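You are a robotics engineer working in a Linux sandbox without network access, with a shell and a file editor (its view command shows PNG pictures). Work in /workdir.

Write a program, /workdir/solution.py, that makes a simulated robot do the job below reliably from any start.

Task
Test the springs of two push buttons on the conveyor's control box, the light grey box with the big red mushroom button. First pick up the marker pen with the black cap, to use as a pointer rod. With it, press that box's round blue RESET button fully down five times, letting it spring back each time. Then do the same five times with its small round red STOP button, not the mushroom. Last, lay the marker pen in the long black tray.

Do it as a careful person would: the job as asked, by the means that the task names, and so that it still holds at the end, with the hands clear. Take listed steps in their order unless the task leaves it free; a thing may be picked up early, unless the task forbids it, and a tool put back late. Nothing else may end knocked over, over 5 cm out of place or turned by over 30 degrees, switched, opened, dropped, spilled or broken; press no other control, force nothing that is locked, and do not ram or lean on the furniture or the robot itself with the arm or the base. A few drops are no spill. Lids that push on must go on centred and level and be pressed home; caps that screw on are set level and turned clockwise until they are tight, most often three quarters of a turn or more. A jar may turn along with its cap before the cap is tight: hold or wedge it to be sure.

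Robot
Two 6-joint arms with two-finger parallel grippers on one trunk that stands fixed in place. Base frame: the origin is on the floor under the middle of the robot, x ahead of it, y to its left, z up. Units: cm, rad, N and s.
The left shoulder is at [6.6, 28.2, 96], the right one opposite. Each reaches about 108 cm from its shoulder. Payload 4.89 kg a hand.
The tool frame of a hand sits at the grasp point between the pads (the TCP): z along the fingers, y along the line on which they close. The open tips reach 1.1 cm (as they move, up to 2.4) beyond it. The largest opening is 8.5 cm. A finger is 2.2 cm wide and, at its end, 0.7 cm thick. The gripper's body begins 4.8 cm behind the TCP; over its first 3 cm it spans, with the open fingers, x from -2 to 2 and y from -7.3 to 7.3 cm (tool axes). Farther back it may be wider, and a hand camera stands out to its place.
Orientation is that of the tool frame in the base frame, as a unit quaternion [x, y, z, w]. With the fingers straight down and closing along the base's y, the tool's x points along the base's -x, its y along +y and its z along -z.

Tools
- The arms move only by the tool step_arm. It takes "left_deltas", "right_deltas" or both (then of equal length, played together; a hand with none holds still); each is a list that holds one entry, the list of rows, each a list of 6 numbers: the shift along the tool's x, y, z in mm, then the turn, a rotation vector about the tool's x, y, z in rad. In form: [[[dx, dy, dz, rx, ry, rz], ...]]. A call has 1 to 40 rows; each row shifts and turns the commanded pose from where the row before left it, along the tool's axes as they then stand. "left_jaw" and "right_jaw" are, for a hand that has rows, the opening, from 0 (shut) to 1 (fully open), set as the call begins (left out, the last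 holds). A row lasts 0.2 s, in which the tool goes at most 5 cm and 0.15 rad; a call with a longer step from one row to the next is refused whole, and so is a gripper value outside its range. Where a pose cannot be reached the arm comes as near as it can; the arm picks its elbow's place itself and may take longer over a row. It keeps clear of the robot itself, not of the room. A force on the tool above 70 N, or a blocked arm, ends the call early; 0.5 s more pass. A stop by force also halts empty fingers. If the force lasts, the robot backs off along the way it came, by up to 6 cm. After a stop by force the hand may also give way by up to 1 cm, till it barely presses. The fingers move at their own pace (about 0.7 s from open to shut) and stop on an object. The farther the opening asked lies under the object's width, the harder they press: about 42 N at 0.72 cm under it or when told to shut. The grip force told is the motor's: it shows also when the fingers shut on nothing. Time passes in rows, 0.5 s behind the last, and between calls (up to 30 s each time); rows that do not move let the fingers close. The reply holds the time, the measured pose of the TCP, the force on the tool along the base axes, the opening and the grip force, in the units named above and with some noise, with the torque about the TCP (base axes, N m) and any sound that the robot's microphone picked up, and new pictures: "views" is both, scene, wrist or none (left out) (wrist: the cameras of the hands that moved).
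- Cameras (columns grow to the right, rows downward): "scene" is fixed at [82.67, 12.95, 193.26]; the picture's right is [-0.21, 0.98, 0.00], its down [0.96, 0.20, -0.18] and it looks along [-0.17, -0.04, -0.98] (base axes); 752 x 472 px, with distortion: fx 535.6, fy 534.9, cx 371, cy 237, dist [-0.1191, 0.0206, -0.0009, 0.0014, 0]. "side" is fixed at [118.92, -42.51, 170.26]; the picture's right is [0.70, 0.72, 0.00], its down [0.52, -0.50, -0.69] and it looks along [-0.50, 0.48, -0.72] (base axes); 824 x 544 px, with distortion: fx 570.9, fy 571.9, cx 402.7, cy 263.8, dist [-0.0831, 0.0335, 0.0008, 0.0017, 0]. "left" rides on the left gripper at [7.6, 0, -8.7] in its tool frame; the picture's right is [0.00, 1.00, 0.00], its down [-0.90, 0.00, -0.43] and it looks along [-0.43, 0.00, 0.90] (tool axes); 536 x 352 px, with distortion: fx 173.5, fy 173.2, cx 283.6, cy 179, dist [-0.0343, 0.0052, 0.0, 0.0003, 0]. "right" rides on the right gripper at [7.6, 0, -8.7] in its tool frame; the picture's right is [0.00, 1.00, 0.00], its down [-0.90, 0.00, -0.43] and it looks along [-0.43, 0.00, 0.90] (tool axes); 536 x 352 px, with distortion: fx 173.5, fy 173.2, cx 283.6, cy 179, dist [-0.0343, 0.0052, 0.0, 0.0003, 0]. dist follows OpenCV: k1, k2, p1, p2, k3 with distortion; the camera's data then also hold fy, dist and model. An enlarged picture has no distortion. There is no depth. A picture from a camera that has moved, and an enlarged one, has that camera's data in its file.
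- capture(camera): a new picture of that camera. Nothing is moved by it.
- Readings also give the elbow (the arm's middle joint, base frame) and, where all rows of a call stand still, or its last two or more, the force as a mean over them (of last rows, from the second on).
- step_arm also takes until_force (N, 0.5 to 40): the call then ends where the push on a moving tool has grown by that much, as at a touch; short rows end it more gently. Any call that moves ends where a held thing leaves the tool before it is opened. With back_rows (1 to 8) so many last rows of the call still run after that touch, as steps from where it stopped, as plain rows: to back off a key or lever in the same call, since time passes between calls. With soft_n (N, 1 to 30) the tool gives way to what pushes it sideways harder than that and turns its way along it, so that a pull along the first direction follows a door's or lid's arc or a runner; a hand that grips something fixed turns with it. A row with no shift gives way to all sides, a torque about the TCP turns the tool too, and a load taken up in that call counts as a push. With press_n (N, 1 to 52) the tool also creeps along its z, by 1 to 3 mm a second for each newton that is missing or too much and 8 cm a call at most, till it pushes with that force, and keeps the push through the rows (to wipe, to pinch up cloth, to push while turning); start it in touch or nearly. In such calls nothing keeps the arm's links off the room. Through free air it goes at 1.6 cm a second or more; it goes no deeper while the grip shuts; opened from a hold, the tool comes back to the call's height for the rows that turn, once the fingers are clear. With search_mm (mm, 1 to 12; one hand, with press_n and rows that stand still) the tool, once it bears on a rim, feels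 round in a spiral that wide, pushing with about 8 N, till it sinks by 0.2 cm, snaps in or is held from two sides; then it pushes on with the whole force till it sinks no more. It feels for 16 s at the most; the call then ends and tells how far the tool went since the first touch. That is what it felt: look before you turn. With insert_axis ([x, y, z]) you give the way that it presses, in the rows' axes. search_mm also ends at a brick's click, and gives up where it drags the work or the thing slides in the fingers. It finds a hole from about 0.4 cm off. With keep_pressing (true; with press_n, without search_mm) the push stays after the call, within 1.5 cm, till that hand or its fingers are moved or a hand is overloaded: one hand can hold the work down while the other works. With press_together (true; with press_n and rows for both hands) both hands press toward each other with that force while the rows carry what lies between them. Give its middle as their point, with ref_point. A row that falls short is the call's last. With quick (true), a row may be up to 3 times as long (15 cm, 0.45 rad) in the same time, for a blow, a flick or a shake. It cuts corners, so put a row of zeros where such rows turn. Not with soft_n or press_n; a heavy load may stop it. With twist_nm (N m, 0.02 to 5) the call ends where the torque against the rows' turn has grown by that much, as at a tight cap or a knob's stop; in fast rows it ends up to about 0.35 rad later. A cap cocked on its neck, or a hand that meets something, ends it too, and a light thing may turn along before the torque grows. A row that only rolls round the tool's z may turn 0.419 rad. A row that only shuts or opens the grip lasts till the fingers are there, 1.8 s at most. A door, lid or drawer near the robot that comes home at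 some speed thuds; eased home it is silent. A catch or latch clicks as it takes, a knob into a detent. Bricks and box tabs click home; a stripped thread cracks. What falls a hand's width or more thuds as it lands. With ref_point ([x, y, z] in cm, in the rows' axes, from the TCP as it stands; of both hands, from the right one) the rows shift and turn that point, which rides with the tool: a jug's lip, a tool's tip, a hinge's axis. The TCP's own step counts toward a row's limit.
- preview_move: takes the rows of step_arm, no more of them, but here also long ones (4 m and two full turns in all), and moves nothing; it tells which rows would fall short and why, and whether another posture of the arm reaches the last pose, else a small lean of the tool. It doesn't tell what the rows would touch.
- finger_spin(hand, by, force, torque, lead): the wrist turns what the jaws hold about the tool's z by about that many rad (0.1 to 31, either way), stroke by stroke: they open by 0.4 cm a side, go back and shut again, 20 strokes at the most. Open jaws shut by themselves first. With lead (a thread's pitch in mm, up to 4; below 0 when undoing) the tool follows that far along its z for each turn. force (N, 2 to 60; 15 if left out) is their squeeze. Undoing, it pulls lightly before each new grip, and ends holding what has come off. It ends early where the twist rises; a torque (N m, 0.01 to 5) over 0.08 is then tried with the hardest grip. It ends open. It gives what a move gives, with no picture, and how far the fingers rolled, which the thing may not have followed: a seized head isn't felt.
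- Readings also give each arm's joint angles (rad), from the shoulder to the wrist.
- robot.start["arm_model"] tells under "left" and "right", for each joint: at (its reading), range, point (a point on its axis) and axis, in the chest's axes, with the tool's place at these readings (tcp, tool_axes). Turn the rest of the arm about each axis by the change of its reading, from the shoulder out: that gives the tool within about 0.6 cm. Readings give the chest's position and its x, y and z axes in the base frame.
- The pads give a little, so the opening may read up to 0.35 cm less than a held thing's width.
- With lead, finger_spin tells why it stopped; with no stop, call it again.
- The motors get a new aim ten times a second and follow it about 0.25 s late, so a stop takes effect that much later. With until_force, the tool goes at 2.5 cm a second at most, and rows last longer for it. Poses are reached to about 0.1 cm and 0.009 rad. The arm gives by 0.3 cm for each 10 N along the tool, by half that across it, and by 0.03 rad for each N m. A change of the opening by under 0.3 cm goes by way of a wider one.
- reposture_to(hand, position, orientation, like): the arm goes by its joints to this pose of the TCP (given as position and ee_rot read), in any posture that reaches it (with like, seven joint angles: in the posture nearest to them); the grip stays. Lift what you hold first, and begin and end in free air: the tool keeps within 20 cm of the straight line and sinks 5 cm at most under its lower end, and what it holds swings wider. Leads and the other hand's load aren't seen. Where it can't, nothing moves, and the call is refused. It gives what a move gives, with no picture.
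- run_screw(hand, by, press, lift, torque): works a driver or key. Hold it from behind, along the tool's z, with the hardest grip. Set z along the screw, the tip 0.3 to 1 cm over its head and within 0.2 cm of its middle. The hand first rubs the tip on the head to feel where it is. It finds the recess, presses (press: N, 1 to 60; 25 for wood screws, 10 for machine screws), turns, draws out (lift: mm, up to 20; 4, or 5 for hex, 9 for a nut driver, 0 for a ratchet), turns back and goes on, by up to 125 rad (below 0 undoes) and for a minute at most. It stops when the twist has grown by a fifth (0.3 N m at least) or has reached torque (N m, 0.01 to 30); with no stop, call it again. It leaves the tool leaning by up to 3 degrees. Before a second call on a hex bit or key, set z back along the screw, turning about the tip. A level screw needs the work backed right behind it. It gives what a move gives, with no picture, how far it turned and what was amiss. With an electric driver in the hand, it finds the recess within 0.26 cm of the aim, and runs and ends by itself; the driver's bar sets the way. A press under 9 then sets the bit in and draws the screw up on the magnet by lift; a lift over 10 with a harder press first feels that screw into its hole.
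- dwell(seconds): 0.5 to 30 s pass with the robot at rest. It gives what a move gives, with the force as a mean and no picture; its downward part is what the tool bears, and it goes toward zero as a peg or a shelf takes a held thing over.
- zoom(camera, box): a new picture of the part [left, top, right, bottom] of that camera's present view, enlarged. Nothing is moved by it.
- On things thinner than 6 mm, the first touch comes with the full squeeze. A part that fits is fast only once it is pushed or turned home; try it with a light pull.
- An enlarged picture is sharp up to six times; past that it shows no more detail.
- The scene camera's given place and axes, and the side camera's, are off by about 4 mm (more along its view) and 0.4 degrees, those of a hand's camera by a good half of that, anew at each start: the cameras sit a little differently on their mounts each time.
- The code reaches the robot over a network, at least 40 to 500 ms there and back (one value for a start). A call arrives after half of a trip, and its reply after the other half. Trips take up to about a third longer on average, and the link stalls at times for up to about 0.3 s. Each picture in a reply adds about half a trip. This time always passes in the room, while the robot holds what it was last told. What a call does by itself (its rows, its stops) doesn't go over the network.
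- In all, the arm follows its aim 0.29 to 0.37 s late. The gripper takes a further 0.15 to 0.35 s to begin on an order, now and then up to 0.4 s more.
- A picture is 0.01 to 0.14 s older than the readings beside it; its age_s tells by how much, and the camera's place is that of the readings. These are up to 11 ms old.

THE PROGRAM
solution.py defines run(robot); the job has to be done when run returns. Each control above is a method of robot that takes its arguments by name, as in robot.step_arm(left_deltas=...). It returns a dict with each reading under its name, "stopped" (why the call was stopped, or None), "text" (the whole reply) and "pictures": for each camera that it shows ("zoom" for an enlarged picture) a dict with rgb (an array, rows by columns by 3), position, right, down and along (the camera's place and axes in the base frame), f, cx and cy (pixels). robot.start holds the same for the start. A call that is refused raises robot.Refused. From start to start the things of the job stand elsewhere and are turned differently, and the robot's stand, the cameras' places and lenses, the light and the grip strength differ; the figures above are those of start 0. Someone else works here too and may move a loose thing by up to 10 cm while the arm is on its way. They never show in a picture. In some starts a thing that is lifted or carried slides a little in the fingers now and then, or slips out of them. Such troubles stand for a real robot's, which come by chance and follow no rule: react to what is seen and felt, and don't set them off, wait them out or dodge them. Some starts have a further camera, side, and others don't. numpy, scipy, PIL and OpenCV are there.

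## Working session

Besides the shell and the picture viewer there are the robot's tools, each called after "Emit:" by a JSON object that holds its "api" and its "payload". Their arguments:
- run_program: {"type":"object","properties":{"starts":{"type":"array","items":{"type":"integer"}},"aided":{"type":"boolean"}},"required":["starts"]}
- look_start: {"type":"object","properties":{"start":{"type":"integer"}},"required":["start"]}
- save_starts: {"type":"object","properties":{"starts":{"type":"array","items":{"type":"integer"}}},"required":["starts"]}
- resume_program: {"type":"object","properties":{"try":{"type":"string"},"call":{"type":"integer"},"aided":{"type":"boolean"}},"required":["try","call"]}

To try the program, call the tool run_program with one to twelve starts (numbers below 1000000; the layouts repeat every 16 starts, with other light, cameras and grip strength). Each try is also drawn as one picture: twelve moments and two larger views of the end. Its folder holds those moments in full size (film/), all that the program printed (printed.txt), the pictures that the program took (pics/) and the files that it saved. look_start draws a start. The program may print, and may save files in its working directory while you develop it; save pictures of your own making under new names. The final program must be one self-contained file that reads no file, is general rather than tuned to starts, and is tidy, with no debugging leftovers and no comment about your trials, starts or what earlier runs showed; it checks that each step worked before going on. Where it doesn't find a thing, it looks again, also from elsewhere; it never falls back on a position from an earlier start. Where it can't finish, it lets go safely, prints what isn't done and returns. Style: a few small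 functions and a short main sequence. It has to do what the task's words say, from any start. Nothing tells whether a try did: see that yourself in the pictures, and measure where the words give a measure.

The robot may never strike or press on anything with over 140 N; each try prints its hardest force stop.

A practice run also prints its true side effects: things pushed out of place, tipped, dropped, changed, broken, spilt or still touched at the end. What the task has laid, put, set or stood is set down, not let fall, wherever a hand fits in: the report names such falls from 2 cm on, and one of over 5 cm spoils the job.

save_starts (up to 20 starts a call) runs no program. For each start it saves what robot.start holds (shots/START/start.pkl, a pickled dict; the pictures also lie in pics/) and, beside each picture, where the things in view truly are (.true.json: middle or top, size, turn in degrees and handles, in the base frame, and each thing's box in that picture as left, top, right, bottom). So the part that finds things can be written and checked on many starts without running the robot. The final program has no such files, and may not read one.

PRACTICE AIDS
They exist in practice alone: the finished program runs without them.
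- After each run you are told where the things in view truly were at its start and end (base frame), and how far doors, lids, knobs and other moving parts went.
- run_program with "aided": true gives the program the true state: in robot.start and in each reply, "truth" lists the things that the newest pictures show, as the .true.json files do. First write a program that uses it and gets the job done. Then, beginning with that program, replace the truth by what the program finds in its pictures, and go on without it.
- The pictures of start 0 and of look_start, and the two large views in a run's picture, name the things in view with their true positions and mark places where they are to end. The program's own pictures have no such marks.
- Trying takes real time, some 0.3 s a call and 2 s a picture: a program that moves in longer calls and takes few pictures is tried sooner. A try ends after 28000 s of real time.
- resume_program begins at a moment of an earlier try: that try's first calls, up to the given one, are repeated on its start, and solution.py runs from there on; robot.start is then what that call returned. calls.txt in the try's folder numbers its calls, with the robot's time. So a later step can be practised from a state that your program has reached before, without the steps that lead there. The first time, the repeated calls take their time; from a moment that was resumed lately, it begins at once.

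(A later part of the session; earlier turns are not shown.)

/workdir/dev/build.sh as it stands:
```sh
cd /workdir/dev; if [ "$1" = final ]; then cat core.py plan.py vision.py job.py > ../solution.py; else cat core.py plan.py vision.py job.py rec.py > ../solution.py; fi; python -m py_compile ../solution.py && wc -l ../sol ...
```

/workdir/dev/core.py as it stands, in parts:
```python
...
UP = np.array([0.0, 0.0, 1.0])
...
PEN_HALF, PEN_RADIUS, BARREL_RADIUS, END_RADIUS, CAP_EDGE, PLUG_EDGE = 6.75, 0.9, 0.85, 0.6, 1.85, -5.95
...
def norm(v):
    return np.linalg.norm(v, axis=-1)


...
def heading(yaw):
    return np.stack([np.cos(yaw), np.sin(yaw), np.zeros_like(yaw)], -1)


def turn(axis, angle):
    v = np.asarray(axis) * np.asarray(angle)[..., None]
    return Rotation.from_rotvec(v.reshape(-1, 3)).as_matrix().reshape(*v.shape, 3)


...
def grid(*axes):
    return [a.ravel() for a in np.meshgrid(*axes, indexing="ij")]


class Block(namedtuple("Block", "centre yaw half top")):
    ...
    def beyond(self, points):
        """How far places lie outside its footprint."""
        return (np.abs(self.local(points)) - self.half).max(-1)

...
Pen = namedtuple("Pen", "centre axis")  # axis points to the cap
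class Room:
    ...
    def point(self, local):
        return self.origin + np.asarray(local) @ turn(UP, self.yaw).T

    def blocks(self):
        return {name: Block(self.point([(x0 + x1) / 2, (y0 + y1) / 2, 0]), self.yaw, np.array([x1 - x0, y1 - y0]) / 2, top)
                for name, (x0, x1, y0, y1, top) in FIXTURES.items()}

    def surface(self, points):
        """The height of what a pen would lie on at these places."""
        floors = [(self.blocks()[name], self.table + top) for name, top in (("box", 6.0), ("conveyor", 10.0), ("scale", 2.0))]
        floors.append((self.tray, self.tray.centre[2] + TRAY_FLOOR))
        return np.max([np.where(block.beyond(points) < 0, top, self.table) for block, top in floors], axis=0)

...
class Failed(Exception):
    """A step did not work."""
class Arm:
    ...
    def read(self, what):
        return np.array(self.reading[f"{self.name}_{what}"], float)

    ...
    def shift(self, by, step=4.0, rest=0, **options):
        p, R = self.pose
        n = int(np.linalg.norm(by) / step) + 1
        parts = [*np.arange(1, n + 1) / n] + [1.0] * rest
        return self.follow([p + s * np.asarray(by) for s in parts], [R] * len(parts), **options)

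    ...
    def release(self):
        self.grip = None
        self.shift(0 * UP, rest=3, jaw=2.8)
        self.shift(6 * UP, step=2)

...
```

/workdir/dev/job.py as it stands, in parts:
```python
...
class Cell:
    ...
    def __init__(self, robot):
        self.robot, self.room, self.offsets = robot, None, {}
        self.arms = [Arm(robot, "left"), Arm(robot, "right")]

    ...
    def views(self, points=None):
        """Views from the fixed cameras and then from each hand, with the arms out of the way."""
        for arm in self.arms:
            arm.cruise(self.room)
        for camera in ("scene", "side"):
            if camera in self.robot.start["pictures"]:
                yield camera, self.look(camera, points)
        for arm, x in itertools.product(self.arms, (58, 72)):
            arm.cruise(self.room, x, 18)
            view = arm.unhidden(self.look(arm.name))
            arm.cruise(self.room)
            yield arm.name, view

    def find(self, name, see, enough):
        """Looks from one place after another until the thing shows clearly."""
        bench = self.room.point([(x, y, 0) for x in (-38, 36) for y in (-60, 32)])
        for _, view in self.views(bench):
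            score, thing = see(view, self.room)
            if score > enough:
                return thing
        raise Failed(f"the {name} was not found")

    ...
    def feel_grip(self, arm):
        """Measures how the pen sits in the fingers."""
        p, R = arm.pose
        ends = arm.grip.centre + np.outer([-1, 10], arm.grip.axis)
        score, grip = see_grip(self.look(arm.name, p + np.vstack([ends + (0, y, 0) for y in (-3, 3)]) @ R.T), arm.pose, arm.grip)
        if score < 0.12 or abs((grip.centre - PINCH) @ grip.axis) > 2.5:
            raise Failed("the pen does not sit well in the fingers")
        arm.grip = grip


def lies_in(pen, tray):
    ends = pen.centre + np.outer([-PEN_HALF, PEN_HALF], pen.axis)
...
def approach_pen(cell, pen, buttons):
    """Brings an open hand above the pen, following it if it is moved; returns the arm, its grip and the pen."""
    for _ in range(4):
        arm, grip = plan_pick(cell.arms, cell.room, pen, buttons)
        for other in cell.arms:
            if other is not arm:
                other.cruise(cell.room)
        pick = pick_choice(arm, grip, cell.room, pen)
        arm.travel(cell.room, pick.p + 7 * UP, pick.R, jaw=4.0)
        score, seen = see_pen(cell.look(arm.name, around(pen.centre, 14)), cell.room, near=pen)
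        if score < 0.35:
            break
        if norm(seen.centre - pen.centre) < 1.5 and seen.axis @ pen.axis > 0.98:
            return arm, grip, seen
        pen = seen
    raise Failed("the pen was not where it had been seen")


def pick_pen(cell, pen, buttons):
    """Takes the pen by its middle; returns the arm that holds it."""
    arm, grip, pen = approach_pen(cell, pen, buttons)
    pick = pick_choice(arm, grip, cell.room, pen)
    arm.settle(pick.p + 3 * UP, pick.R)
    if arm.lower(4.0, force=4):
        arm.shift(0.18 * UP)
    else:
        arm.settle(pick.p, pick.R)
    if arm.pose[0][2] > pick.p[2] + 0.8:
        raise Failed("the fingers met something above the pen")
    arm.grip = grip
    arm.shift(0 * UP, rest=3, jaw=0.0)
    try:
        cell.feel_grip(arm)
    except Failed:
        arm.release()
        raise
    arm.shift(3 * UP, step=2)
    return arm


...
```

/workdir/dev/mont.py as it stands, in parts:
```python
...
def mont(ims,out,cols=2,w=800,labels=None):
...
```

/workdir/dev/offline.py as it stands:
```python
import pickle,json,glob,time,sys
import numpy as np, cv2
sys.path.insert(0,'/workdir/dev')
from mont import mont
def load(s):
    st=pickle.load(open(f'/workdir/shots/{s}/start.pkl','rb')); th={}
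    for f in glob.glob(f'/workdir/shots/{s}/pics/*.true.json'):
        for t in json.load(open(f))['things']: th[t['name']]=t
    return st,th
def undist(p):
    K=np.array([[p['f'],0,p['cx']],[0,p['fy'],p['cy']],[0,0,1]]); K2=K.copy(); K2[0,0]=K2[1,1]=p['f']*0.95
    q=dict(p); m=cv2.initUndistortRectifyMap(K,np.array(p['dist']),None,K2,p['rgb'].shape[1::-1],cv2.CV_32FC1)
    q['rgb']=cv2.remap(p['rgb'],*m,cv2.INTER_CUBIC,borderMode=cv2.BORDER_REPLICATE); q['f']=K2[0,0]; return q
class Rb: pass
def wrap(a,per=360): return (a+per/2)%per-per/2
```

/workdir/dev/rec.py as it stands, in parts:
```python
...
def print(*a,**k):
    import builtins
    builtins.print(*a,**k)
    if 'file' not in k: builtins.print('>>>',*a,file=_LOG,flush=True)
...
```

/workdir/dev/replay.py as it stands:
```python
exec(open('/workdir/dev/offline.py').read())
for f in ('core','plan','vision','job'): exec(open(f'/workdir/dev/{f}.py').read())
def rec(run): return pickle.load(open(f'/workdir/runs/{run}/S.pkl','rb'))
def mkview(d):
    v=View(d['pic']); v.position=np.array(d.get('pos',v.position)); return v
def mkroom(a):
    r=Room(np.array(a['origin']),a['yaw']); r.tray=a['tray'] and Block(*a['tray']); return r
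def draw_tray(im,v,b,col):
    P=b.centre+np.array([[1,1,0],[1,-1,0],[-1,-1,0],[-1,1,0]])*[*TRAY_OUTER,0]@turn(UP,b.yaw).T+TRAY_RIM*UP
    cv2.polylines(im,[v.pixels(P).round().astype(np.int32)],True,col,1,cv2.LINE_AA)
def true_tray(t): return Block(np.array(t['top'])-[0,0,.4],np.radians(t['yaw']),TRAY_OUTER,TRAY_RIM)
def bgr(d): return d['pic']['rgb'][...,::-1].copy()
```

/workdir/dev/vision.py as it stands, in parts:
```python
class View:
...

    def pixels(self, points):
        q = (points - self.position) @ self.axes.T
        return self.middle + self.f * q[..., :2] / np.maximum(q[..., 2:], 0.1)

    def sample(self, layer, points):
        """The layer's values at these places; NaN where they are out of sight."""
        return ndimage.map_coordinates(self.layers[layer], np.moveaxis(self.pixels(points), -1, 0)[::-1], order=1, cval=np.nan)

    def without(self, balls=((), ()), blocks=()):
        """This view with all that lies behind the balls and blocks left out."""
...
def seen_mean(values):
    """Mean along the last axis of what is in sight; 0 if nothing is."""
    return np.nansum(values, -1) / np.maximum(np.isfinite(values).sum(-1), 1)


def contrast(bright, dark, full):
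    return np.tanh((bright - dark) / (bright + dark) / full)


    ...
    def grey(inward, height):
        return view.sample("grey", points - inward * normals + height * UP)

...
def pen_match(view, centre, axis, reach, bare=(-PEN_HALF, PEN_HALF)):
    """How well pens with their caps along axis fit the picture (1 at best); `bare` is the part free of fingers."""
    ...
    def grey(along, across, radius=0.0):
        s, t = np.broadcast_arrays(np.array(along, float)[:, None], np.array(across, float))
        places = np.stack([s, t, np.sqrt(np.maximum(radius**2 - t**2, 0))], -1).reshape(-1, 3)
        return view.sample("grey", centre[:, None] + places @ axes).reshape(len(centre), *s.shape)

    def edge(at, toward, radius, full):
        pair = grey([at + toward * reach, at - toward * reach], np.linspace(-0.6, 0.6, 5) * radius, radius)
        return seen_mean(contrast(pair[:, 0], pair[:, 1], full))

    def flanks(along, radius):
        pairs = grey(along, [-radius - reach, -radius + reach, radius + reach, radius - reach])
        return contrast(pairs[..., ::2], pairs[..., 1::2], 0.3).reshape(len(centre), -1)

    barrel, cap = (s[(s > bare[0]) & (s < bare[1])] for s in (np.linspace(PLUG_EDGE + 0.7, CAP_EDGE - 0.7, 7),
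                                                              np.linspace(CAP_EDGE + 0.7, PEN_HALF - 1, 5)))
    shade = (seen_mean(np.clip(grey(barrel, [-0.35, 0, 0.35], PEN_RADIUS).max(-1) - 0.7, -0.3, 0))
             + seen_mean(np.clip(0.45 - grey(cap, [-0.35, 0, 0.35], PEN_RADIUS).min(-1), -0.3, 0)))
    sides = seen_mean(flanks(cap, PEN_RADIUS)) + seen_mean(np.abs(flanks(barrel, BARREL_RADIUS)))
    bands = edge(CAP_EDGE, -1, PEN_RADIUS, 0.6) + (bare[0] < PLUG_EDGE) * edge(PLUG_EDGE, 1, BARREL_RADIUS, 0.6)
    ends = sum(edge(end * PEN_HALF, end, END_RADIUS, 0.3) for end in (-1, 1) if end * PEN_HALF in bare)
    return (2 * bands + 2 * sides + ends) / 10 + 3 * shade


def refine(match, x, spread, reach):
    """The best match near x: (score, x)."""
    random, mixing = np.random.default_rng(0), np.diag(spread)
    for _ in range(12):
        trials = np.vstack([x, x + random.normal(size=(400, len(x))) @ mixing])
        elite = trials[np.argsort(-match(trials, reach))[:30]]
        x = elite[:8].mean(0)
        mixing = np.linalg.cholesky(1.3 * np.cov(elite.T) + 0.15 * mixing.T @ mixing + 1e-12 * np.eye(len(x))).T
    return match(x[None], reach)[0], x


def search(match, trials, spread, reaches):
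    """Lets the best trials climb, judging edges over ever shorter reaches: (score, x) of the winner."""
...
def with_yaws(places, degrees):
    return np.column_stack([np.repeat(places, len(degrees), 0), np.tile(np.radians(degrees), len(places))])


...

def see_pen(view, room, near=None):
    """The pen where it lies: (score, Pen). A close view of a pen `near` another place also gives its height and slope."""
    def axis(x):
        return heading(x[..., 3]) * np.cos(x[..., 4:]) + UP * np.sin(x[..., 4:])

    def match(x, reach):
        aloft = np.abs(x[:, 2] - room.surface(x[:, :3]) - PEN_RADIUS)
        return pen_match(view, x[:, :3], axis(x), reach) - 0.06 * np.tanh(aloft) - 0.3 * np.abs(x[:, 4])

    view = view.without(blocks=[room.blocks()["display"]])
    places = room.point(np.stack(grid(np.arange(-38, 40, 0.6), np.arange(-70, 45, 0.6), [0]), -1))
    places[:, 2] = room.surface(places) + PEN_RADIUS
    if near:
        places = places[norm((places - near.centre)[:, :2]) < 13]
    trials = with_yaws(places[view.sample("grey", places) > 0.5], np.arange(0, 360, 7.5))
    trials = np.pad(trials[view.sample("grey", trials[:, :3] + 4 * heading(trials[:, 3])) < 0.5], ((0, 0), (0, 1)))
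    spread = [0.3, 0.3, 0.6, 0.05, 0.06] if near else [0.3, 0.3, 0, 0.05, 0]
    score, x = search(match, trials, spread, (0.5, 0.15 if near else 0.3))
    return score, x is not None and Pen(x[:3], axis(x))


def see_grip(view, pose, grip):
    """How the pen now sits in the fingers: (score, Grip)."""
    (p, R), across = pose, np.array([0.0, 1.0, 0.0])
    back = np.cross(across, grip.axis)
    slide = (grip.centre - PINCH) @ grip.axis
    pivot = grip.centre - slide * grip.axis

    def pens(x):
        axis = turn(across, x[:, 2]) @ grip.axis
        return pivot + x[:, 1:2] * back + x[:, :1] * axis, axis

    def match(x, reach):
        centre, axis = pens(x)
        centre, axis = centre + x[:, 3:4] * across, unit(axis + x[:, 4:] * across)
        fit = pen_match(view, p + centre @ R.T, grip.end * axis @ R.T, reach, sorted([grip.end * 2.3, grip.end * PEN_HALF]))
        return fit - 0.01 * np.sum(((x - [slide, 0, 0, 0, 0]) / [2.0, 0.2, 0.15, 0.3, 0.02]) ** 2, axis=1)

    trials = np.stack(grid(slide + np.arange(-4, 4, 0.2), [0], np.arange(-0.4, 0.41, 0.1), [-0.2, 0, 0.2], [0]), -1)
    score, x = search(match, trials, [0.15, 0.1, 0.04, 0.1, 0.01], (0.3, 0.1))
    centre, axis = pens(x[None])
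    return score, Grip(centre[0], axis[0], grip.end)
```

```bash
cd /workdir/dev && python - <<'E'
s=open('vision.py').read()
a=s.index("    def flanks("); b=s.index("def refine(")
s=s[:a]+'''    def flanks(along, radius):
        pairs = grey(along, [-radius - reach, -radius + reach, radius + reach, radius - reach])
        return seen_mean(np.swapaxes(contrast(pairs[..., ::2], pairs[..., 1::2], 0.3), 1, 2))

    barrel, cap = (s[(s > bare[0]) & (s < bare[1])] for s in (np.linspace(PLUG_EDGE + 0.7, CAP_EDGE - 0.7, 8),
                                                              np.linspace(CAP_EDGE + 0.7, PEN_HALF - 1, 7)))
    white, black = (np.sort(grey(s, [-0.4, 0, 0.4], PEN_RADIUS)) for s in (barrel, cap))
    stains = seen_mean(np.clip(0.7 - white[..., 1], 0, 0.3)) + seen_mean(np.clip(black[..., 1] - 0.45, 0, 0.3))
    stains += seen_mean(np.clip(np.abs(np.diff(black[..., 1])) - 0.05, 0, 0.2))
    sides = flanks(cap, PEN_RADIUS).sum(-1) + np.abs(flanks(barrel, BARREL_RADIUS)).sum(-1)
    bands = edge(CAP_EDGE, -1, PEN_RADIUS, 0.6) + (bare[0] < PLUG_EDGE) * edge(PLUG_EDGE, 1, BARREL_RADIUS, 0.6)
    ends = sum(edge(end * PEN_HALF, end, END_RADIUS, 0.3) for end in (-1, 1) if end * PEN_HALF in bare)
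    return (2 * bands + sides + ends) / 10 - 3 * stains


'''+s[b:]
a=s.index("def see_pen("); b=s.index("def see_grip(")
s=s[:a]+'''def see_pen(view, room, near=None):
    """The pen where it lies: (score, Pen). A close view of a pen `near` a known place also gives its height and slope."""
    def axis(x):
        return heading(x[..., 3]) * np.cos(x[..., 4:]) + UP * np.sin(x[..., 4:])

    def match(seen, x, reach):
        aloft = np.abs(x[:, 2] - room.surface(x[:, :3]) - PEN_RADIUS)
        black_on_black = 0.15 * (room.tray.beyond(x[:, :3]) < 0)
        return pen_match(seen, x[:, :3], axis(x), reach) + black_on_black - 0.06 * np.tanh(aloft) - 0.3 * np.abs(x[:, 4])

    places = room.point(np.stack(grid(np.arange(-38, 40, 0.6), np.arange(-70, 45, 0.6), [0]), -1))
    places[:, 2] = room.surface(places) + PEN_RADIUS
    away = norm((places - near.centre)[:, :2]) if near else 0
    raised = places[:, 2] > room.table + 2
    arrived = away < 3 if near else view.sample("change", places) > 0.25  # printed labels look much like pens
    spread = [0.3, 0.3, 0.6, 0.05, 0.06] if near else [0.3, 0.3, 0, 0.05, 0]
    found = []
    for keep, seen in ((~raised & (away < 13), view.without(blocks=room.blocks().values())), (raised & arrived, view)):
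        trials = with_yaws(places[keep & (seen.sample("grey", places) > 0.5)], np.arange(0, 360, 7.5))
        trials = np.pad(trials[seen.sample("grey", trials[:, :3] + 4 * heading(trials[:, 3])) < 0.5], ((0, 0), (0, 1)))
        found.append(search(partial(match, seen), trials, spread, (0.5, 0.15 if near else 0.3)))
    score, x = max(found, key=lambda f: f[0])
    return score, x is not None and Pen(x[:3], axis(x))


'''+s[b:]
s=s.replace('''    def pixels(self, points):''','''    def compare(self, earlier):
        """Adds the layer that shows where something has changed since an earlier view of the same."""
        change = cv2.blur(np.abs(self.layers["grey"] - earlier.layers["grey"]), (5, 5))
        self.layers["change"] = cv2.dilate(change, np.ones((31, 31)))
        return self

    def pixels(self, points):''')
open('vision.py','w').write(s)
s=open('job.py').read()
s=s.replace("self.robot, self.room, self.offsets = robot, None, {}","self.robot, self.room, self.offsets, self.first_views = robot, None, {}, {}")
s=s.replace('''        for _, view in self.views(bench):
            score, thing = see(view, self.room)
''','''        for place, view in self.views(bench):
            score, thing = see(view.compare(self.first_views.setdefault(place, view)), self.room)
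''')
s=s.replace("yield arm.name, view","yield (arm.name, x), view")
open('job.py','w').write(s)
E
cat > t_re.py <<'E'
exec(open('/workdir/dev/replay.py').read())
for run in sys.argv[1:]:
    first={}; done=set()
    for d in rec(run):
        if d['fn']!='see_pen': continue
        v=mkview(d); room=mkroom(d['args'][0]); t=d['truth'].get('marker pen'); near=Pen(*d['args'][1]) if len(d['args'])>1 else None
        if not near: v.compare(first.setdefault(d['cam'],v))
        key=(d['cam'],tuple(t['centre']),near and tuple((near.centre/3).round()))
        if key in done: continue
        done.add(key)
        sc,pen=see_pen(v,room,near)
        c=np.array(t['centre']); ax=heading(np.radians(t['yaw']))
        sc2,p2=see_pen(v.without((c+np.outer([-5,-2.5,0,2.5,5],ax),[2]*5)),room,near)
        print(run,d['n'],d['cam'],f"{sc:.2f} {pen and (pen.centre-c).round(1)} | false {sc2:.2f} {p2 and (p2.centre-room.origin).round()}",flush=True)
E
cd ..; export OMP_NUM_THREADS=1; python dev/t_re.py 012_start3 > /tmp/a.txt & python dev/t_re.py 012_start0 012_start1 012_start2 012_start4 012_start5 010_start0 > /tmp/b.txt; wait; cat /tmp/a.txt /tmp/b.txt
```

```text
012_start3 8 scene 0.69 [-0.1  0.7  0.1] | false 0.31 [ 35. -67.   1.]
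012_start3 10 right 0.35 [2.9 4.3 0.2] | false 0.38 [-16. -44.   1.]
012_start3 13 scene 0.69 [0.  0.7 0.1] | false 0.32 [ 35. -67.   1.]
012_start3 15 right 0.72 [0.2 0.1 0.3] | false 0.30 [-24. -46.   0.]
012_start3 83 scene 0.59 [-0.6  0.9  0.2] | false 0.32 [ 35. -67.   1.]
012_start3 84 side 0.34 [-47.   51.6 -13.1] | false 0.34 [-31.  14.   1.]
012_start3 86 left 0.27 [-22.8  41.5 -13.1] | false 0.27 [-7.  4.  1.]
012_start3 89 right 0.33 [-24.4  26.8 -13.1] | false 0.33 [ -8. -11.   1.]
012_start3 92 left 0.33 [-18.1  37.3  -8. ] | false 0.33 [-2. -1.  6.]
012_start3 95 right 0.27 [-32.3  32.2 -13.1] | false 0.27 [-16.  -6.   1.]
012_start3 106 right 0.34 [-21.8  23.4 -13.1] | false 0.34 [ -6. -14.   1.]
012_start3 109 left 0.32 [-19.   25.2 -13.1] | false 0.32 [ -3. -13.   1.]
012_start3 121 right 0.26 [-18.3  33.7  -7.1] | false 0.26 [-2. -4.  7.]
012_start3 124 right 0.28 [-22.6  35.4 -13.1] | false 0.28 [-7. -3.  1.]
012_start3 136 left 0.25 [-6.9 38.6 -7.1] | false 0.25 [9. 1. 7.]
012_start3 139 right 0.31 [-21.3  46.1  -9.3] | false 0.31 [-5.  8.  5.]
012_start3 142 left 0.26 [-23.7  38.3 -13.1] | false 0.26 [-8.  0.  1.]
012_start3 166 left 0.24 [-22.8  39.1 -13.1] | false 0.24 [-7.  1.  1.]
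012_start3 169 right 0.28 [-18.5  38.   -7.1] | false 0.28 [-2.  0.  7.]
012_start3 172 left 0.30 [-23.2  43.5 -13.1] | false 0.30 [-7.  6.  1.]
012_start3 190 left 0.28 [-23.4  38.  -13.1] | false 0.28 [-7.  0.  1.]
012_start0 8 scene 0.68 [-0.1  0.2  0.1] | false 0.33 [ 35. -68.   1.]
012_start0 10 left 0.72 [-0.   0.   0.1] | false 0.32 [-24.  -0.   1.]
012_start0 83 scene 0.58 [0.1 0.2 0.1] | false 0.33 [ 35. -68.   1.]
012_start0 84 side 0.73 [0.6 0.3 0.1] | false 0.37 [-12. -32.   1.]
012_start1 8 scene 0.69 [ 0.2  0.1 -0.2] | false 0.29 [32. 17.  1.]
012_start1 10 left 0.71 [ 0.1  0.  -0.2] | false 0.37 [-15.  10.   1.]
012_start1 80 scene 0.47 [ 0.7  0.  -0.2] | false 0.29 [32. 17.  1.]
012_start1 81 side 0.76 [ 0.4 -0.2 -0.2] | false 0.40 [-27. -20.   1.]
012_start2 8 scene 0.61 [ 0.9 -0.2  0. ] | false 0.38 [ 36. -67.   1.]
012_start2 10 left 0.70 [-0.1 -0.4 -0.2] | false 0.38 [-30. -21.   1.]
012_start2 17 scene 0.67 [ 0.8 -0.3  0. ] | false 0.39 [ 36. -67.   1.]
012_start2 19 left 0.72 [-0.2 -0.4 -0.2] | false 0.32 [-25. -20.   1.]
012_start2 94 scene 0.63 [1.2 0.  0. ] | false 0.39 [ 36. -67.   1.]
012_start4 8 scene 0.70 [0.  0.2 0. ] | false 0.28 [ -7. -38.   1.]
012_start4 10 right 0.69 [ 0.4  0.5 -0.2] | false 0.36 [-15.  -8.   1.]
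012_start4 88 scene 0.66 [-0.   0.2  0. ] | false 0.28 [ -7. -38.   1.]
012_start5 8 scene 0.71 [ 0.4 -0.3 -0.1] | false 0.34 [ 36. -68.   1.]
012_start5 10 left 0.78 [-0.2  0.  -0.3] | false 0.36 [-15. -10.   1.]
012_start5 94 scene 0.69 [ 0.2  0.4 -0.1] | false 0.34 [ 36. -68.   1.]
010_start0 8 scene 0.69 [-0.1  0.3  0.1] | false 0.33 [ 35. -67.   1.]
010_start0 10 left 0.72 [-0.   0.1  0.1] | false 0.32 [-24.  -0.   1.]
010_start0 21 scene 0.64 [0.1 0.3 0.2] | false 0.33 [ 35. -67.   1.]
010_start0 23 left 0.70 [0.3 0.1 0.2] | false 0.39 [-30.  -5.   2.]
010_start0 105 scene 0.63 [-0.2  0.1 -1. ] | false 0.33 [ 35. -67.   1.]
010_start0 107 right 0.51 [-0.1  0.1  0.4] | false 0.26 [-19. -23.   1.]
010_start0 121 scene 0.61 [-0.1  0.2  0.1] | false 0.33 [ 35. -67.   1.]
010_start0 123 left 0.69 [-0.   0.1  0.1] | false 0.28 [ -9. -35.   1.]
010_start0 142 scene 0.64 [-0.3  0.  -1.1] | false 0.33 [ 35. -67.   1.]
010_start0 144 right 0.53 [-0.2  0.1 -0.2] | false 0.28 [-16. -33.   1.]
010_start0 157 scene 0.63 [-0.   0.3  0.1] | false 0.33 [ 35. -67.   1.]
010_start0 159 left 0.69 [-0.   0.1  0.1] | false 0.29 [-10. -35.   1.]
010_start0 178 scene 0.62 [-0.3  0.1 -1.1] | false 0.33 [ 35. -67.   1.]
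010_start0 180 right 0.54 [-0.2  0.1 -0.2] | false 0.26 [-14. -32.   2.]
010_start0 194 scene 0.59 [-0.1  0.3 -0. ] | false 0.33 [ 35. -67.   1.]
```

```bash
cd /workdir && python - <<'E'
exec(open('dev/replay.py').read())
ims=[];lab=[]
for run,n in (('012_start1',80),('012_start0',83),('012_start3',83),('012_start5',94),('012_start3',10),('012_start3',84)):
    d=[d for d in rec(run) if d['n']==n][0]
    v=mkview(d); t=d['truth']['marker pen']
    u,w=np.meshgrid(np.arange(-12,12,1/20),np.arange(-6,6,1/20))
    P=np.array(t['centre'])+np.stack([u,w,0*u],-1)@turn(UP,np.radians(t['yaw'])).T
    px=v.pixels(P).astype(np.float32)
    ims.append(cv2.remap(bgr(d),px[...,0],px[...,1],cv2.INTER_LINEAR)); lab.append(f"{run} {n} f={v.f:.0f}")
mont(ims,'/tmp/m.png',3,480,lab)
E
```

```text
(no output)
```

View /tmp/m.png

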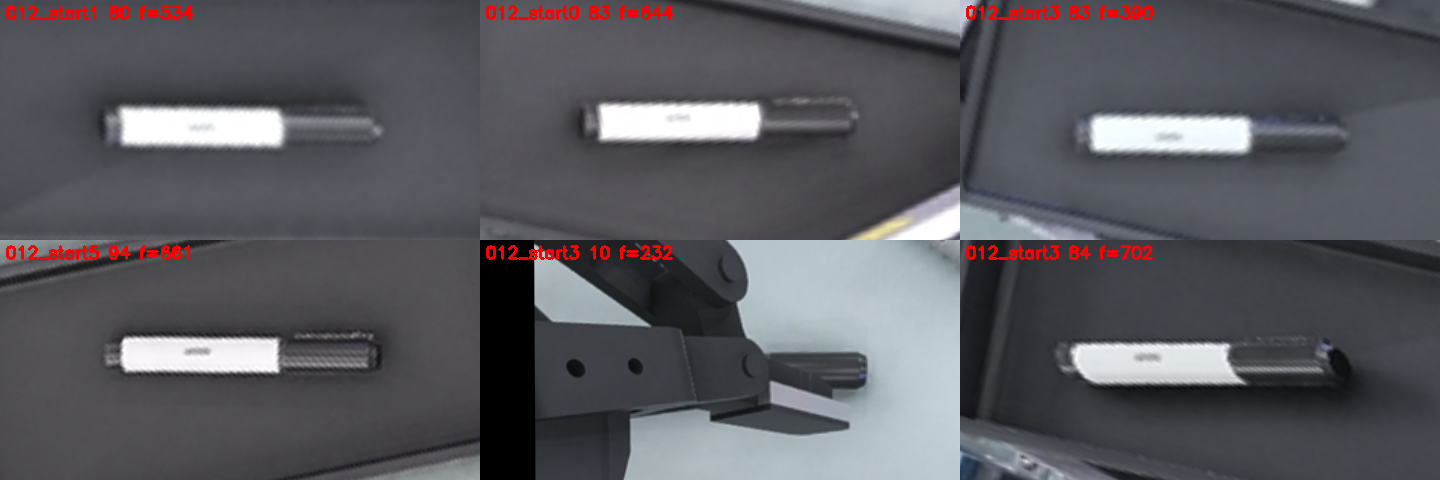

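```bash
cd /workdir/dev && python - <<'E'
s=open('vision.py').read()
s=s.replace("0.15 * (room.tray.beyond(x[:, :3]) < 0)","0.22 * (room.tray.beyond(x[:, :3]) < -1)")
open('vision.py','w').write(s)
s=open('job.py').read()
s=s.replace("        if score < 0.35:\n            break","        if score < 0.43:\n            break")
s=s.replace('''    arm.grip = grip
    arm.shift(0 * UP, rest=3, jaw=0.0)
    try:
''','''    arm.shift(0 * UP, rest=3, jaw=0.0)
    if not 1.2 < arm.read("gripper_width") < 2.4:
        arm.release()
        raise Failed("the fingers did not close on the pen")
    arm.grip = grip
    try:
''')
open('job.py','w').write(s)
E
sh build.sh; cat > /workdir/dev/sumlog.py <<'E'
import sys,re,glob
for run in sys.argv[1:]:
  for d in sorted(glob.glob(f'/workdir/runs/{run}_start*'),key=lambda p:int(p.split('start')[-1])):
    L=open(d+'/log.txt').read().splitlines()
    sc=lambda k:[float(l.split()[3]) for l in L if l.startswith('#') and l.split()[1]==k]
    g=[l for l in L if 'see_grip' in l]
    sl=[float(re.search(r'slide (\S+)',l)[1]) for l in g]; ln=[float(re.search(r'lean (\S+)',l)[1]) for l in g]
    pr=[l for l in L if 'press_n' in l]
    print(d.split('/')[-1],'box',sc('see_box'),'tray',sc('see_tray'),'pen',sc('see_pen'),f"grip {min(sc('see_grip') or [0])} slide {min(sl or [0])}..{max(sl or [0])} lean {min(ln or [0])}..{max(ln or [0])}",g and g[0].split()[2],g and g[0][-13:-7],'presses',len(pr),'clicks',sum('click' in l for l in pr))
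    for i,l in enumerate(L):
        if l.startswith('>>>') and 'Done' not in l: print('     ',L[i-1][:170]); print('     ',l[:120])
E
```

```text
888 ../solution.py
```

Emit:
{"api": "run_program", "payload": {"starts": [6,7,8,9,10,11,12,13,14,15], "aided": true}}

```text
start 6: the program ran to its end; ended at 149 s after 78 calls; force stops 0; side effects: none; picture: runs/013_start6/film.png
truly, at the start (base frame, cm): marker pen middle [58.4, -3.1, 80.9], turned 114.0 degrees; reset button middle [86.2, 16.0, 86.8], slid to -0.0 (shut 0.0, open 0.4); belt stop button middle [79.0, 16.0, 86.8], slid to -0.0 (shut 0.0, open 0.4); black parts tray top [60.3, -21.9, 80.4], turned 167.0 degrees; main switch middle [79.5, 28.5, 87.4], turned to 90.0 degrees (shut 0.0, open 90.0); belt start button middle [79.0, 21.5, 86.8], slid to -0.0 (shut 0.0, open 0.4); kitchen scale tare button middle [76.4, 39.5, 81.9], slid to -0.0 (shut 0.0, open 0.2); belt direction switch middle [77.8, 10.0, 88.6], turned to -25.0 degrees (shut -25.0, open 25.0); emergency stop button middle [88.5, 28.5, 88.9], slid to 0.0 (shut 0.0, open 0.8); belt speed dial middle [86.2, 21.5, 87.2], turned to 90.0 degrees (shut 0.0, open 180.0); parts tray middle [60.3, -21.9, 81.1], turned 167.0 degrees
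truly, at the end (base frame, cm): marker pen middle [60.3, -21.6, 81.3], turned -1.0 degrees; reset button middle [86.2, 16.0, 86.8], slid to -0.0 (shut 0.0, open 0.4); belt stop button middle [79.0, 16.0, 86.8], slid to -0.0 (shut 0.0, open 0.4); black parts tray top [60.3, -21.9, 80.4], turned 167.0 degrees; radio module middle [63.0, -49.9, 81.5], turned -90.0 degrees
truly, parts that move: reset button slides from 0 (shut) to 4 (open) mm: -0 at the start, -0 to 4 on the way, -0 at the end; belt stop button slides from 0 (shut) to 4 (open) mm: -0 at the start, -0 to 4 on the way, -0 at the end; main switch turns from 0 (shut) to 90 (open) degrees: 90 at the start, 90 to 90 on the way, 90 at the end; belt start button slides from 0 (shut) to 4 (open) mm: -0 at the start, -0 to -0 on the way, -0 at the end; kitchen scale tare button slides from 0 (shut) to 2 (open) mm: -0 at the start, -0 to -0 on the way, -0 at the end; belt direction switch turns from -25 (shut) to 25 (open) degrees: -25 at the start, -25 to -25 on the way, -25 at the end; emergency stop button slides from 0 (shut) to 8 (open) mm: 0 at the start, 0 to 0 on the way, 0 at the end; belt speed dial turns from 0 (shut) to 180 (open) degrees: 90 at the start, 90 to 90 on the way, 90 at the end
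Done.

start 7: the program ran to its end; ended at 157 s after 84 calls; force stops 0; side effects: none; picture: runs/013_start7/film.png
truly, at the start (base frame, cm): marker pen middle [62.1, -17.1, 80.9], turned -85.0 degrees; reset button middle [91.2, 16.0, 86.8], slid to -0.0 (shut 0.0, open 0.4); belt stop button middle [84.0, 16.0, 86.8], slid to -0.0 (shut 0.0, open 0.4); black parts tray top [83.8, -9.0, 80.4], turned 89.0 degrees; radio module middle [58.8, -45.0, 81.5], turned -90.0 degrees
truly, at the end (base frame, cm): marker pen middle [83.6, -9.0, 81.3], turned -67.0 degrees; reset button middle [91.2, 16.0, 86.8], slid to -0.0 (shut 0.0, open 0.4); belt stop button middle [84.0, 16.0, 86.8], slid to -0.0 (shut 0.0, open 0.4); black parts tray top [83.8, -9.0, 80.4], turned 89.0 degrees; radio module middle [58.8, -45.0, 81.5], turned -90.0 degrees
truly, parts that move: reset button slides from 0 (shut) to 4 (open) mm: -0 at the start, -0 to 4 on the way, -0 at the end; belt stop button slides from 0 (shut) to 4 (open) mm: -0 at the start, -0 to 4 on the way, -0 at the end; belt direction switch turns from -25 (shut) to 25 (open) degrees: -25 at the start, -25 to -25 on the way, -25 at the end; belt start button slides from 0 (shut) to 4 (open) mm: -0 at the start, -0 to -0 on the way, -0 at the end; main switch turns from 0 (shut) to 90 (open) degrees: 90 at the start, 90 to 90 on the way, 90 at the end; shuttle switch turns from -25 (shut) to 25 (open) degrees: -25 at the start, -25 to -25 on the way, -25 at the end; belt speed dial turns from 0 (shut) to 180 (open) degrees: 90 at the start, 90 to 90 on the way, 90 at the end; emergency stop button slides from 0 (shut) to 8 (open) mm: 0 at the start, 0 to 0 on the way, 0 at the end
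Done.

start 8: the program ran to its end; ended at 201 s after 96 calls; force stops 0; side effects: none; picture: runs/013_start8/film.png
truly, at the start (base frame, cm): marker pen middle [52.2, -12.8, 80.9], turned 54.0 degrees; reset button middle [81.2, 21.0, 86.8], slid to -0.0 (shut 0.0, open 0.4); belt stop button middle [74.0, 21.0, 86.8], slid to -0.0 (shut 0.0, open 0.4); black parts tray top [76.7, -9.0, 80.4], turned -77.0 degrees; belt direction switch middle [72.8, 15.0, 88.6], turned to -25.0 degrees (shut -25.0, open 25.0); belt start button middle [74.0, 26.5, 86.8], slid to -0.0 (shut 0.0, open 0.4); main switch middle [74.5, 33.5, 87.4], turned to 90.0 degrees (shut 0.0, open 90.0); radio module middle [58.0, -36.7, 81.5], turned -90.0 degrees; parts tray middle [76.7, -9.0, 81.1], turned -77.0 degrees; shuttle switch middle [80.3, 15.0, 88.6], turned to -25.0 degrees (shut -25.0, open 25.0); belt speed dial middle [81.2, 26.5, 87.2], turned to 90.0 degrees (shut 0.0, open 180.0); emergency stop button middle [83.5, 33.5, 88.9], slid to 0.0 (shut 0.0, open 0.8); kitchen scale tare button middle [71.4, 44.5, 81.9], slid to -0.0 (shut 0.0, open 0.2)
truly, at the end (base frame, cm): marker pen middle [74.8, -7.2, 81.3], turned -65.0 degrees; reset button middle [81.2, 21.0, 86.8], slid to -0.0 (shut 0.0, open 0.4); belt stop button middle [74.0, 21.0, 86.8], slid to -0.0 (shut 0.0, open 0.4); black parts tray top [76.7, -9.0, 80.4], turned -77.0 degrees
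truly, parts that move: reset button slides from 0 (shut) to 4 (open) mm: -0 at the start, -0 to 4 on the way, -0 at the end; belt stop button slides from 0 (shut) to 4 (open) mm: -0 at the start, -0 to 4 on the way, -0 at the end; belt direction switch turns from -25 (shut) to 25 (open) degrees: -25 at the start, -25 to -25 on the way, -25 at the end; belt start button slides from 0 (shut) to 4 (open) mm: -0 at the start, -0 to -0 on the way, -0 at the end; main switch turns from 0 (shut) to 90 (open) degrees: 90 at the start, 90 to 90 on the way, 90 at the end; shuttle switch turns from -25 (shut) to 25 (open) degrees: -25 at the start, -25 to -25 on the way, -25 at the end; belt speed dial turns from 0 (shut) to 180 (open) degrees: 90 at the start, 90 to 90 on the way, 90 at the end; emergency stop button slides from 0 (shut) to 8 (open) mm: 0 at the start, 0 to 0 on the way, 0 at the end
Trying again: the fingers did not close on the pen
Done.

start 9: the program ran to its end; ended at 162 s after 82 calls; force stops 0; side effects: none; picture: runs/013_start9/film.png
truly, at the start (base frame, cm): marker pen middle [50.8, 12.1, 80.9], turned 8.0 degrees; reset button middle [86.2, 16.0, 86.8], slid to -0.0 (shut 0.0, open 0.4); belt stop button middle [79.0, 16.0, 86.8], slid to -0.0 (shut 0.0, open 0.4); black parts tray top [99.0, -20.4, 93.3], turned -10.0 degrees; main switch middle [79.5, 28.5, 87.4], turned to 90.0 degrees (shut 0.0, open 90.0); belt start button middle [79.0, 21.5, 86.8], slid to -0.0 (shut 0.0, open 0.4); belt direction switch middle [77.8, 10.0, 88.6], turned to -25.0 degrees (shut -25.0, open 25.0); kitchen scale tare button middle [76.4, 39.5, 81.9], slid to -0.0 (shut 0.0, open 0.2); belt speed dial middle [86.2, 21.5,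 87.2], turned to 90.0 degrees (shut 0.0, open 180.0); emergency stop button middle [88.5, 28.5, 88.9], slid to 0.0 (shut 0.0, open 0.8); shuttle switch middle [85.3, 10.0, 88.6], turned to -25.0 degrees (shut -25.0, open 25.0)
truly, at the end (base frame, cm): marker pen middle [98.3, -20.3, 94.2], turned -22.0 degrees; reset button middle [86.2, 16.0, 86.8], slid to -0.0 (shut 0.0, open 0.4); belt stop button middle [79.0, 16.0, 86.8], slid to -0.0 (shut 0.0, open 0.4); black parts tray top [99.0, -20.4, 93.3], turned -10.0 degrees
truly, parts that move: reset button slides from 0 (shut) to 4 (open) mm: -0 at the start, -0 to 4 on the way, -0 at the end; belt stop button slides from 0 (shut) to 4 (open) mm: -0 at the start, -0 to 4 on the way, -0 at the end; main switch turns from 0 (shut) to 90 (open) degrees: 90 at the start, 90 to 90 on the way, 90 at the end; belt start button slides from 0 (shut) to 4 (open) mm: -0 at the start, -0 to -0 on the way, -0 at the end; belt direction switch turns from -25 (shut) to 25 (open) degrees: -25 at the start, -25 to -25 on the way, -25 at the end; kitchen scale tare button slides from 0 (shut) to 2 (open) mm: -0 at the start, -0 to -0 on the way, -0 at the end; belt speed dial turns from 0 (shut) to 180 (open) degrees: 90 at the start, 90 to 90 on the way, 90 at the end; emergency stop button slides from 0 (shut) to 8 (open) mm: 0 at the start, 0 to 0 on the way, 0 at the end
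Done.

start 10: the program ran to its end; ended at 162 s after 85 calls; force stops 0; side effects: none; picture: runs/013_start10/film.png
truly, at the start (base frame, cm): marker pen middle [59.9, 22.1, 80.9], turned 9.0 degrees; reset button middle [86.2, 21.0, 86.8], slid to -0.0 (shut 0.0, open 0.4); belt stop button middle [79.0, 21.0, 86.8], slid to -0.0 (shut 0.0, open 0.4); black parts tray top [57.0, 2.0, 80.4], turned 1.0 degrees; parts tray middle [57.0, 2.0, 81.1], turned 1.0 degrees; belt direction switch middle [77.8, 15.0, 88.6], turned to -25.0 degrees (shut -25.0, open 25.0); radio module middle [49.5, -40.0, 81.5], turned -90.0 degrees
truly, at the end (base frame, cm): marker pen middle [57.5, 2.7, 81.3], turned -167.0 degrees; reset button middle [86.2, 21.0, 86.8], slid to -0.0 (shut 0.0, open 0.4); belt stop button middle [79.0, 21.0, 86.8], slid to -0.0 (shut 0.0, open 0.4); black parts tray top [57.0, 2.0, 80.4], turned 1.0 degrees; radio module middle [49.5, -40.0, 81.5], turned -90.0 degrees
truly, parts that move: reset button slides from 0 (shut) to 4 (open) mm: -0 at the start, -0 to 4 on the way, -0 at the end; belt stop button slides from 0 (shut) to 4 (open) mm: -0 at the start, -0 to 4 on the way, -0 at the end; belt direction switch turns from -25 (shut) to 25 (open) degrees: -25 at the start, -25 to -25 on the way, -25 at the end; belt start button slides from 0 (shut) to 4 (open) mm: -0 at the start, -0 to -0 on the way, -0 at the end; main switch turns from 0 (shut) to 90 (open) degrees: 90 at the start, 90 to 90 on the way, 90 at the end; shuttle switch turns from -25 (shut) to 25 (open) degrees: -25 at the start, -25 to -25 on the way, -25 at the end; belt speed dial turns from 0 (shut) to 180 (open) degrees: 90 at the start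, 90 to 90 on the way, 90 at the end; emergency stop button slides from 0 (shut) to 8 (open) mm: 0 at the start, 0 to 0 on the way, 0 at the end
Done.

start 11: the program ran to its end; ended at 173 s after 93 calls; force stops 0; side effects: none; picture: runs/013_start11/film.png
truly, at the start (base frame, cm): marker pen middle [64.7, -7.5, 80.9], turned -154.0 degrees; reset button middle [91.2, 21.0, 86.8], slid to -0.0 (shut 0.0, open 0.4); belt stop button middle [84.0, 21.0, 86.8], slid to -0.0 (shut 0.0, open 0.4); black parts tray top [86.9, -11.8, 80.4], turned -82.0 degrees
truly, at the end (base frame, cm): marker pen middle [85.2, -11.8, 81.3], turned -70.0 degrees; reset button middle [91.2, 21.0, 86.8], slid to -0.0 (shut 0.0, open 0.4); belt stop button middle [84.0, 21.0, 86.8], slid to -0.0 (shut 0.0, open 0.4); black parts tray top [86.9, -11.8, 80.4], turned -82.0 degrees
truly, parts that move: reset button slides from 0 (shut) to 4 (open) mm: -0 at the start, -0 to 4 on the way, -0 at the end; belt stop button slides from 0 (shut) to 4 (open) mm: -0 at the start, -0 to 4 on the way, -0 at the end; belt start button slides from 0 (shut) to 4 (open) mm: -0 at the start, -0 to -0 on the way, -0 at the end; belt direction switch turns from -25 (shut) to 25 (open) degrees: -25 at the start, -25 to -25 on the way, -25 at the end; main switch turns from 0 (shut) to 90 (open) degrees: 90 at the start, 90 to 90 on the way, 90 at the end; belt speed dial turns from 0 (shut) to 180 (open) degrees: 90 at the start, 90 to 90 on the way, 90 at the end; shuttle switch turns from -25 (shut) to 25 (open) degrees: -25 at the start, -25 to -25 on the way, -25 at the end; emergency stop button slides from 0 (shut) to 8 (open) mm: 0 at the start, 0 to 0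 on the way, 0 at the end
Done.

start 12: the program ran to its end; ended at 705 s after 270 calls; force stops 0; side effects: none; picture: runs/013_start12/film.png
truly, at the start (base frame, cm): marker pen middle [50.4, 25.9, 80.9], turned -40.0 degrees; reset button middle [81.2, 21.0, 86.8], slid to -0.0 (shut 0.0, open 0.4); belt stop button middle [74.0, 21.0, 86.8], slid to -0.0 (shut 0.0, open 0.4); black parts tray top [80.5, -11.2, 80.4], turned 144.0 degrees; belt direction switch middle [72.8, 15.0, 88.6], turned to -25.0 degrees (shut -25.0, open 25.0); parts tray middle [80.5, -11.2, 81.1], turned 144.0 degrees; main switch middle [74.5, 33.5, 87.4], turned to 90.0 degrees (shut 0.0, open 90.0); belt start button middle [74.0, 26.5, 86.8], slid to -0.0 (shut 0.0, open 0.4); shuttle switch middle [80.3, 15.0, 88.6], turned to -25.0 degrees (shut -25.0, open 25.0); radio module middle [53.9, -40.0, 81.5], turned -90.0 degrees
truly, at the end (base frame, cm): marker pen middle [59.3, 20.9, 80.9], turned 80.0 degrees; reset button middle [81.2, 21.0, 86.8], slid to -0.0 (shut 0.0, open 0.4); belt stop button middle [74.0, 21.0, 86.8], slid to -0.0 (shut 0.0, open 0.4); black parts tray top [80.5, -11.2, 80.4], turned 144.0 degrees; radio module middle [53.9, -40.0, 81.5], turned -90.0 degrees
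truly, parts that move: reset button slides from 0 (shut) to 4 (open) mm: -0 at the start, -0 to 4 on the way, -0 at the end; belt stop button slides from 0 (shut) to 4 (open) mm: -0 at the start, -0 to -0 on the way, -0 at the end; belt direction switch turns from -25 (shut) to 25 (open) degrees: -25 at the start, -25 to -25 on the way, -25 at the end; main switch turns from 0 (shut) to 90 (open) degrees: 90 at the start, 90 to 90 on the way, 90 at the end; belt start button slides from 0 (shut) to 4 (open) mm: -0 at the start, -0 to -0 on the way, -0 at the end; shuttle switch turns from -25 (shut) to 25 (open) degrees: -25 at the start, -25 to -25 on the way, -25 at the end; belt speed dial turns from 0 (shut) to 180 (open) degrees: 90 at the start, 90 to 90 on the way, 90 at the end; emergency stop button slides from 0 (shut) to 8 (open) mm: 0 at the start, 0 to 0 on the way, 0 at the end
Trying again: RESET did not go down and come back
Trying again: RESET did not go down and come back
Trying again: RESET did not go down and come back
Trying again: RESET did not go down and come back
Trying again: RESET did not go down and come back
Trying again: RESET did not go down and come back
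Trying again: RESET did not go down and come back
Trying again: RESET did not go down and come back
Trying again: RESET did not go down and come back
Trying again: RESET did not go down and come back
Not done: presses left ['RESET', 'RESET', 'RESET', 'STOP', 'STOP', 'STOP', 'STOP', 'STOP']; the pen was not seen to lie in the tray.

start 13: the program ran to its end; ended at 203 s after 89 calls; force stops 0; side effects: none; picture: runs/013_start13/film.png
truly, at the start (base frame, cm): marker pen middle [55.0, -1.1, 80.9], turned -171.0 degrees; reset button middle [91.2, 11.0, 86.8], slid to -0.0 (shut 0.0, open 0.4); belt stop button middle [84.0, 11.0, 86.8], slid to -0.0 (shut 0.0, open 0.4); black parts tray top [78.4, -22.9, 80.4], turned -39.0 degrees
truly, at the end (base frame, cm): marker pen middle [77.4, -23.5, 81.3], turned -63.0 degrees; reset button middle [91.2, 11.0, 86.8], slid to -0.0 (shut 0.0, open 0.4); belt stop button middle [84.0, 11.0, 86.8], slid to -0.0 (shut 0.0, open 0.4); black parts tray top [78.4, -22.9, 80.4], turned -39.0 degrees; radio module middle [53.6, -50.0, 81.5], turned -90.0 degrees
truly, parts that move: reset button slides from 0 (shut) to 4 (open) mm: -0 at the start, -0 to 4 on the way, -0 at the end; belt stop button slides from 0 (shut) to 4 (open) mm: -0 at the start, -0 to 4 on the way, -0 at the end; belt direction switch turns from -25 (shut) to 25 (open) degrees: -25 at the start, -25 to -25 on the way, -25 at the end; belt start button slides from 0 (shut) to 4 (open) mm: -0 at the start, -0 to -0 on the way, -0 at the end; main switch turns from 0 (shut) to 90 (open) degrees: 90 at the start, 90 to 90 on the way, 90 at the end; shuttle switch turns from -25 (shut) to 25 (open) degrees: -25 at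 the start, -25 to -25 on the way, -25 at the end; belt speed dial turns from 0 (shut) to 180 (open) degrees: 90 at the start, 90 to 90 on the way, 90 at the end; emergency stop button slides from 0 (shut) to 8 (open) mm: 0 at the start, 0 to 0 on the way, 0 at the end
Trying again: the fingers did not close on the pen
Done.

start 14: the program ran to its end; ended at 274 s after 120 calls; force stops 0; side effects: none; picture: runs/013_start14/film.png
truly, at the start (base frame, cm): marker pen middle [60.5, 14.0, 80.9], turned -57.0 degrees; reset button middle [81.2, 16.0, 86.8], slid to -0.0 (shut 0.0, open 0.4); belt stop button middle [74.0, 16.0, 86.8], slid to -0.0 (shut 0.0, open 0.4); black parts tray top [67.9, -22.8, 80.4], turned 62.0 degrees; main switch middle [74.5, 28.5, 87.4], turned to 90.0 degrees (shut 0.0, open 90.0); belt start button middle [74.0, 21.5, 86.8], slid to -0.0 (shut 0.0, open 0.4); belt direction switch middle [72.8, 10.0, 88.6], turned to -25.0 degrees (shut -25.0, open 25.0); kitchen scale tare button middle [71.4, 39.5, 81.9], slid to -0.0 (shut 0.0, open 0.2); emergency stop button middle [83.5, 28.5, 88.9], slid to 0.0 (shut 0.0, open 0.8); belt speed dial middle [81.2, 21.5, 87.2], turned to 90.0 degrees (shut 0.0, open 180.0); shuttle switch middle [80.3, 10.0, 88.6], turned to -25.0 degrees (shut -25.0, open 25.0); kitchen scale middle [80.0, 45.0, 80.9], turned -90.0 degrees; parts tray middle [67.9, -22.8, 81.1], turned 62.0 degrees
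truly, at the end (base frame, cm): marker pen middle [67.2, -22.4, 81.3], turned -118.0 degrees; reset button middle [81.2, 16.0, 86.8], slid to -0.0 (shut 0.0, open 0.4); belt stop button middle [74.0, 16.0, 86.8], slid to -0.0 (shut 0.0, open 0.4); black parts tray top [67.9, -22.8, 80.4], turned 62.0 degrees; radio module middle [46.5, -45.0, 81.5], turned -90.0 degrees
truly, parts that move: reset button slides from 0 (shut) to 4 (open) mm: -0 at the start, -0 to 4 on the way, -0 at the end; belt stop button slides from 0 (shut) to 4 (open) mm: -0 at the start, -0 to 4 on the way, -0 at the end; main switch turns from 0 (shut) to 90 (open) degrees: 90 at the start, 90 to 90 on the way, 90 at the end; belt start button slides from 0 (shut) to 4 (open) mm: -0 at the start, -0 to -0 on the way, -0 at the end; belt direction switch turns from -25 (shut) to 25 (open) degrees: -25 at the start, -25 to -25 on the way, -25 at the end; kitchen scale tare button slides from 0 (shut) to 2 (open) mm: -0 at the start, -0 to -0 on the way, -0 at the end; emergency stop button slides from 0 (shut) to 8 (open) mm: 0 at the start, 0 to 0 on the way, 0 at the end; belt speed dial turns from 0 (shut) to 180 (open) degrees: 90 at the start, 90 to 90 on the way, 90 at the end
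Trying again: STOP did not go down and come back
Done.

start 15: the program ran to its end; ended at 234 s after 101 calls; force stops 0; side effects: none; picture: runs/013_start15/film.png
truly, at the start (base frame, cm): marker pen middle [57.7, -16.5, 80.9], turned 61.0 degrees; reset button middle [91.2, 11.0, 86.8], slid to -0.0 (shut 0.0, open 0.4); belt stop button middle [84.0, 11.0, 86.8], slid to -0.0 (shut 0.0, open 0.4); black parts tray top [90.9, -19.3, 80.4], turned -23.0 degrees
truly, at the end (base frame, cm): marker pen middle [87.2, -20.5, 82.2], turned -60.0 degrees; reset button middle [91.2, 11.0, 86.8], slid to -0.0 (shut 0.0, open 0.4); belt stop button middle [84.0, 11.0, 86.8], slid to -0.0 (shut 0.0, open 0.4); black parts tray top [90.9, -19.3, 80.4], turned -23.0 degrees
truly, parts that move: reset button slides from 0 (shut) to 4 (open) mm: -0 at the start, -0 to 4 on the way, -0 at the end; belt stop button slides from 0 (shut) to 4 (open) mm: -0 at the start, -0 to 4 on the way, -0 at the end; belt direction switch turns from -25 (shut) to 25 (open) degrees: -25 at the start, -25 to -25 on the way, -25 at the end; belt start button slides from 0 (shut) to 4 (open) mm: -0 at the start, -0 to -0 on the way, -0 at the end; shuttle switch turns from -25 (shut) to 25 (open) degrees: -25 at the start, -25 to -25 on the way, -25 at the end; main switch turns from 0 (shut) to 90 (open) degrees: 90 at the start, 90 to 90 on the way, 90 at the end; belt speed dial turns from 0 (shut) to 180 (open) degrees: 90 at the start, 90 to 90 on the way, 90 at the end; emergency stop button slides from 0 (shut) to 8 (open) mm: 0 at the start, 0 to 0 on the way, 0 at the end
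Done.
```

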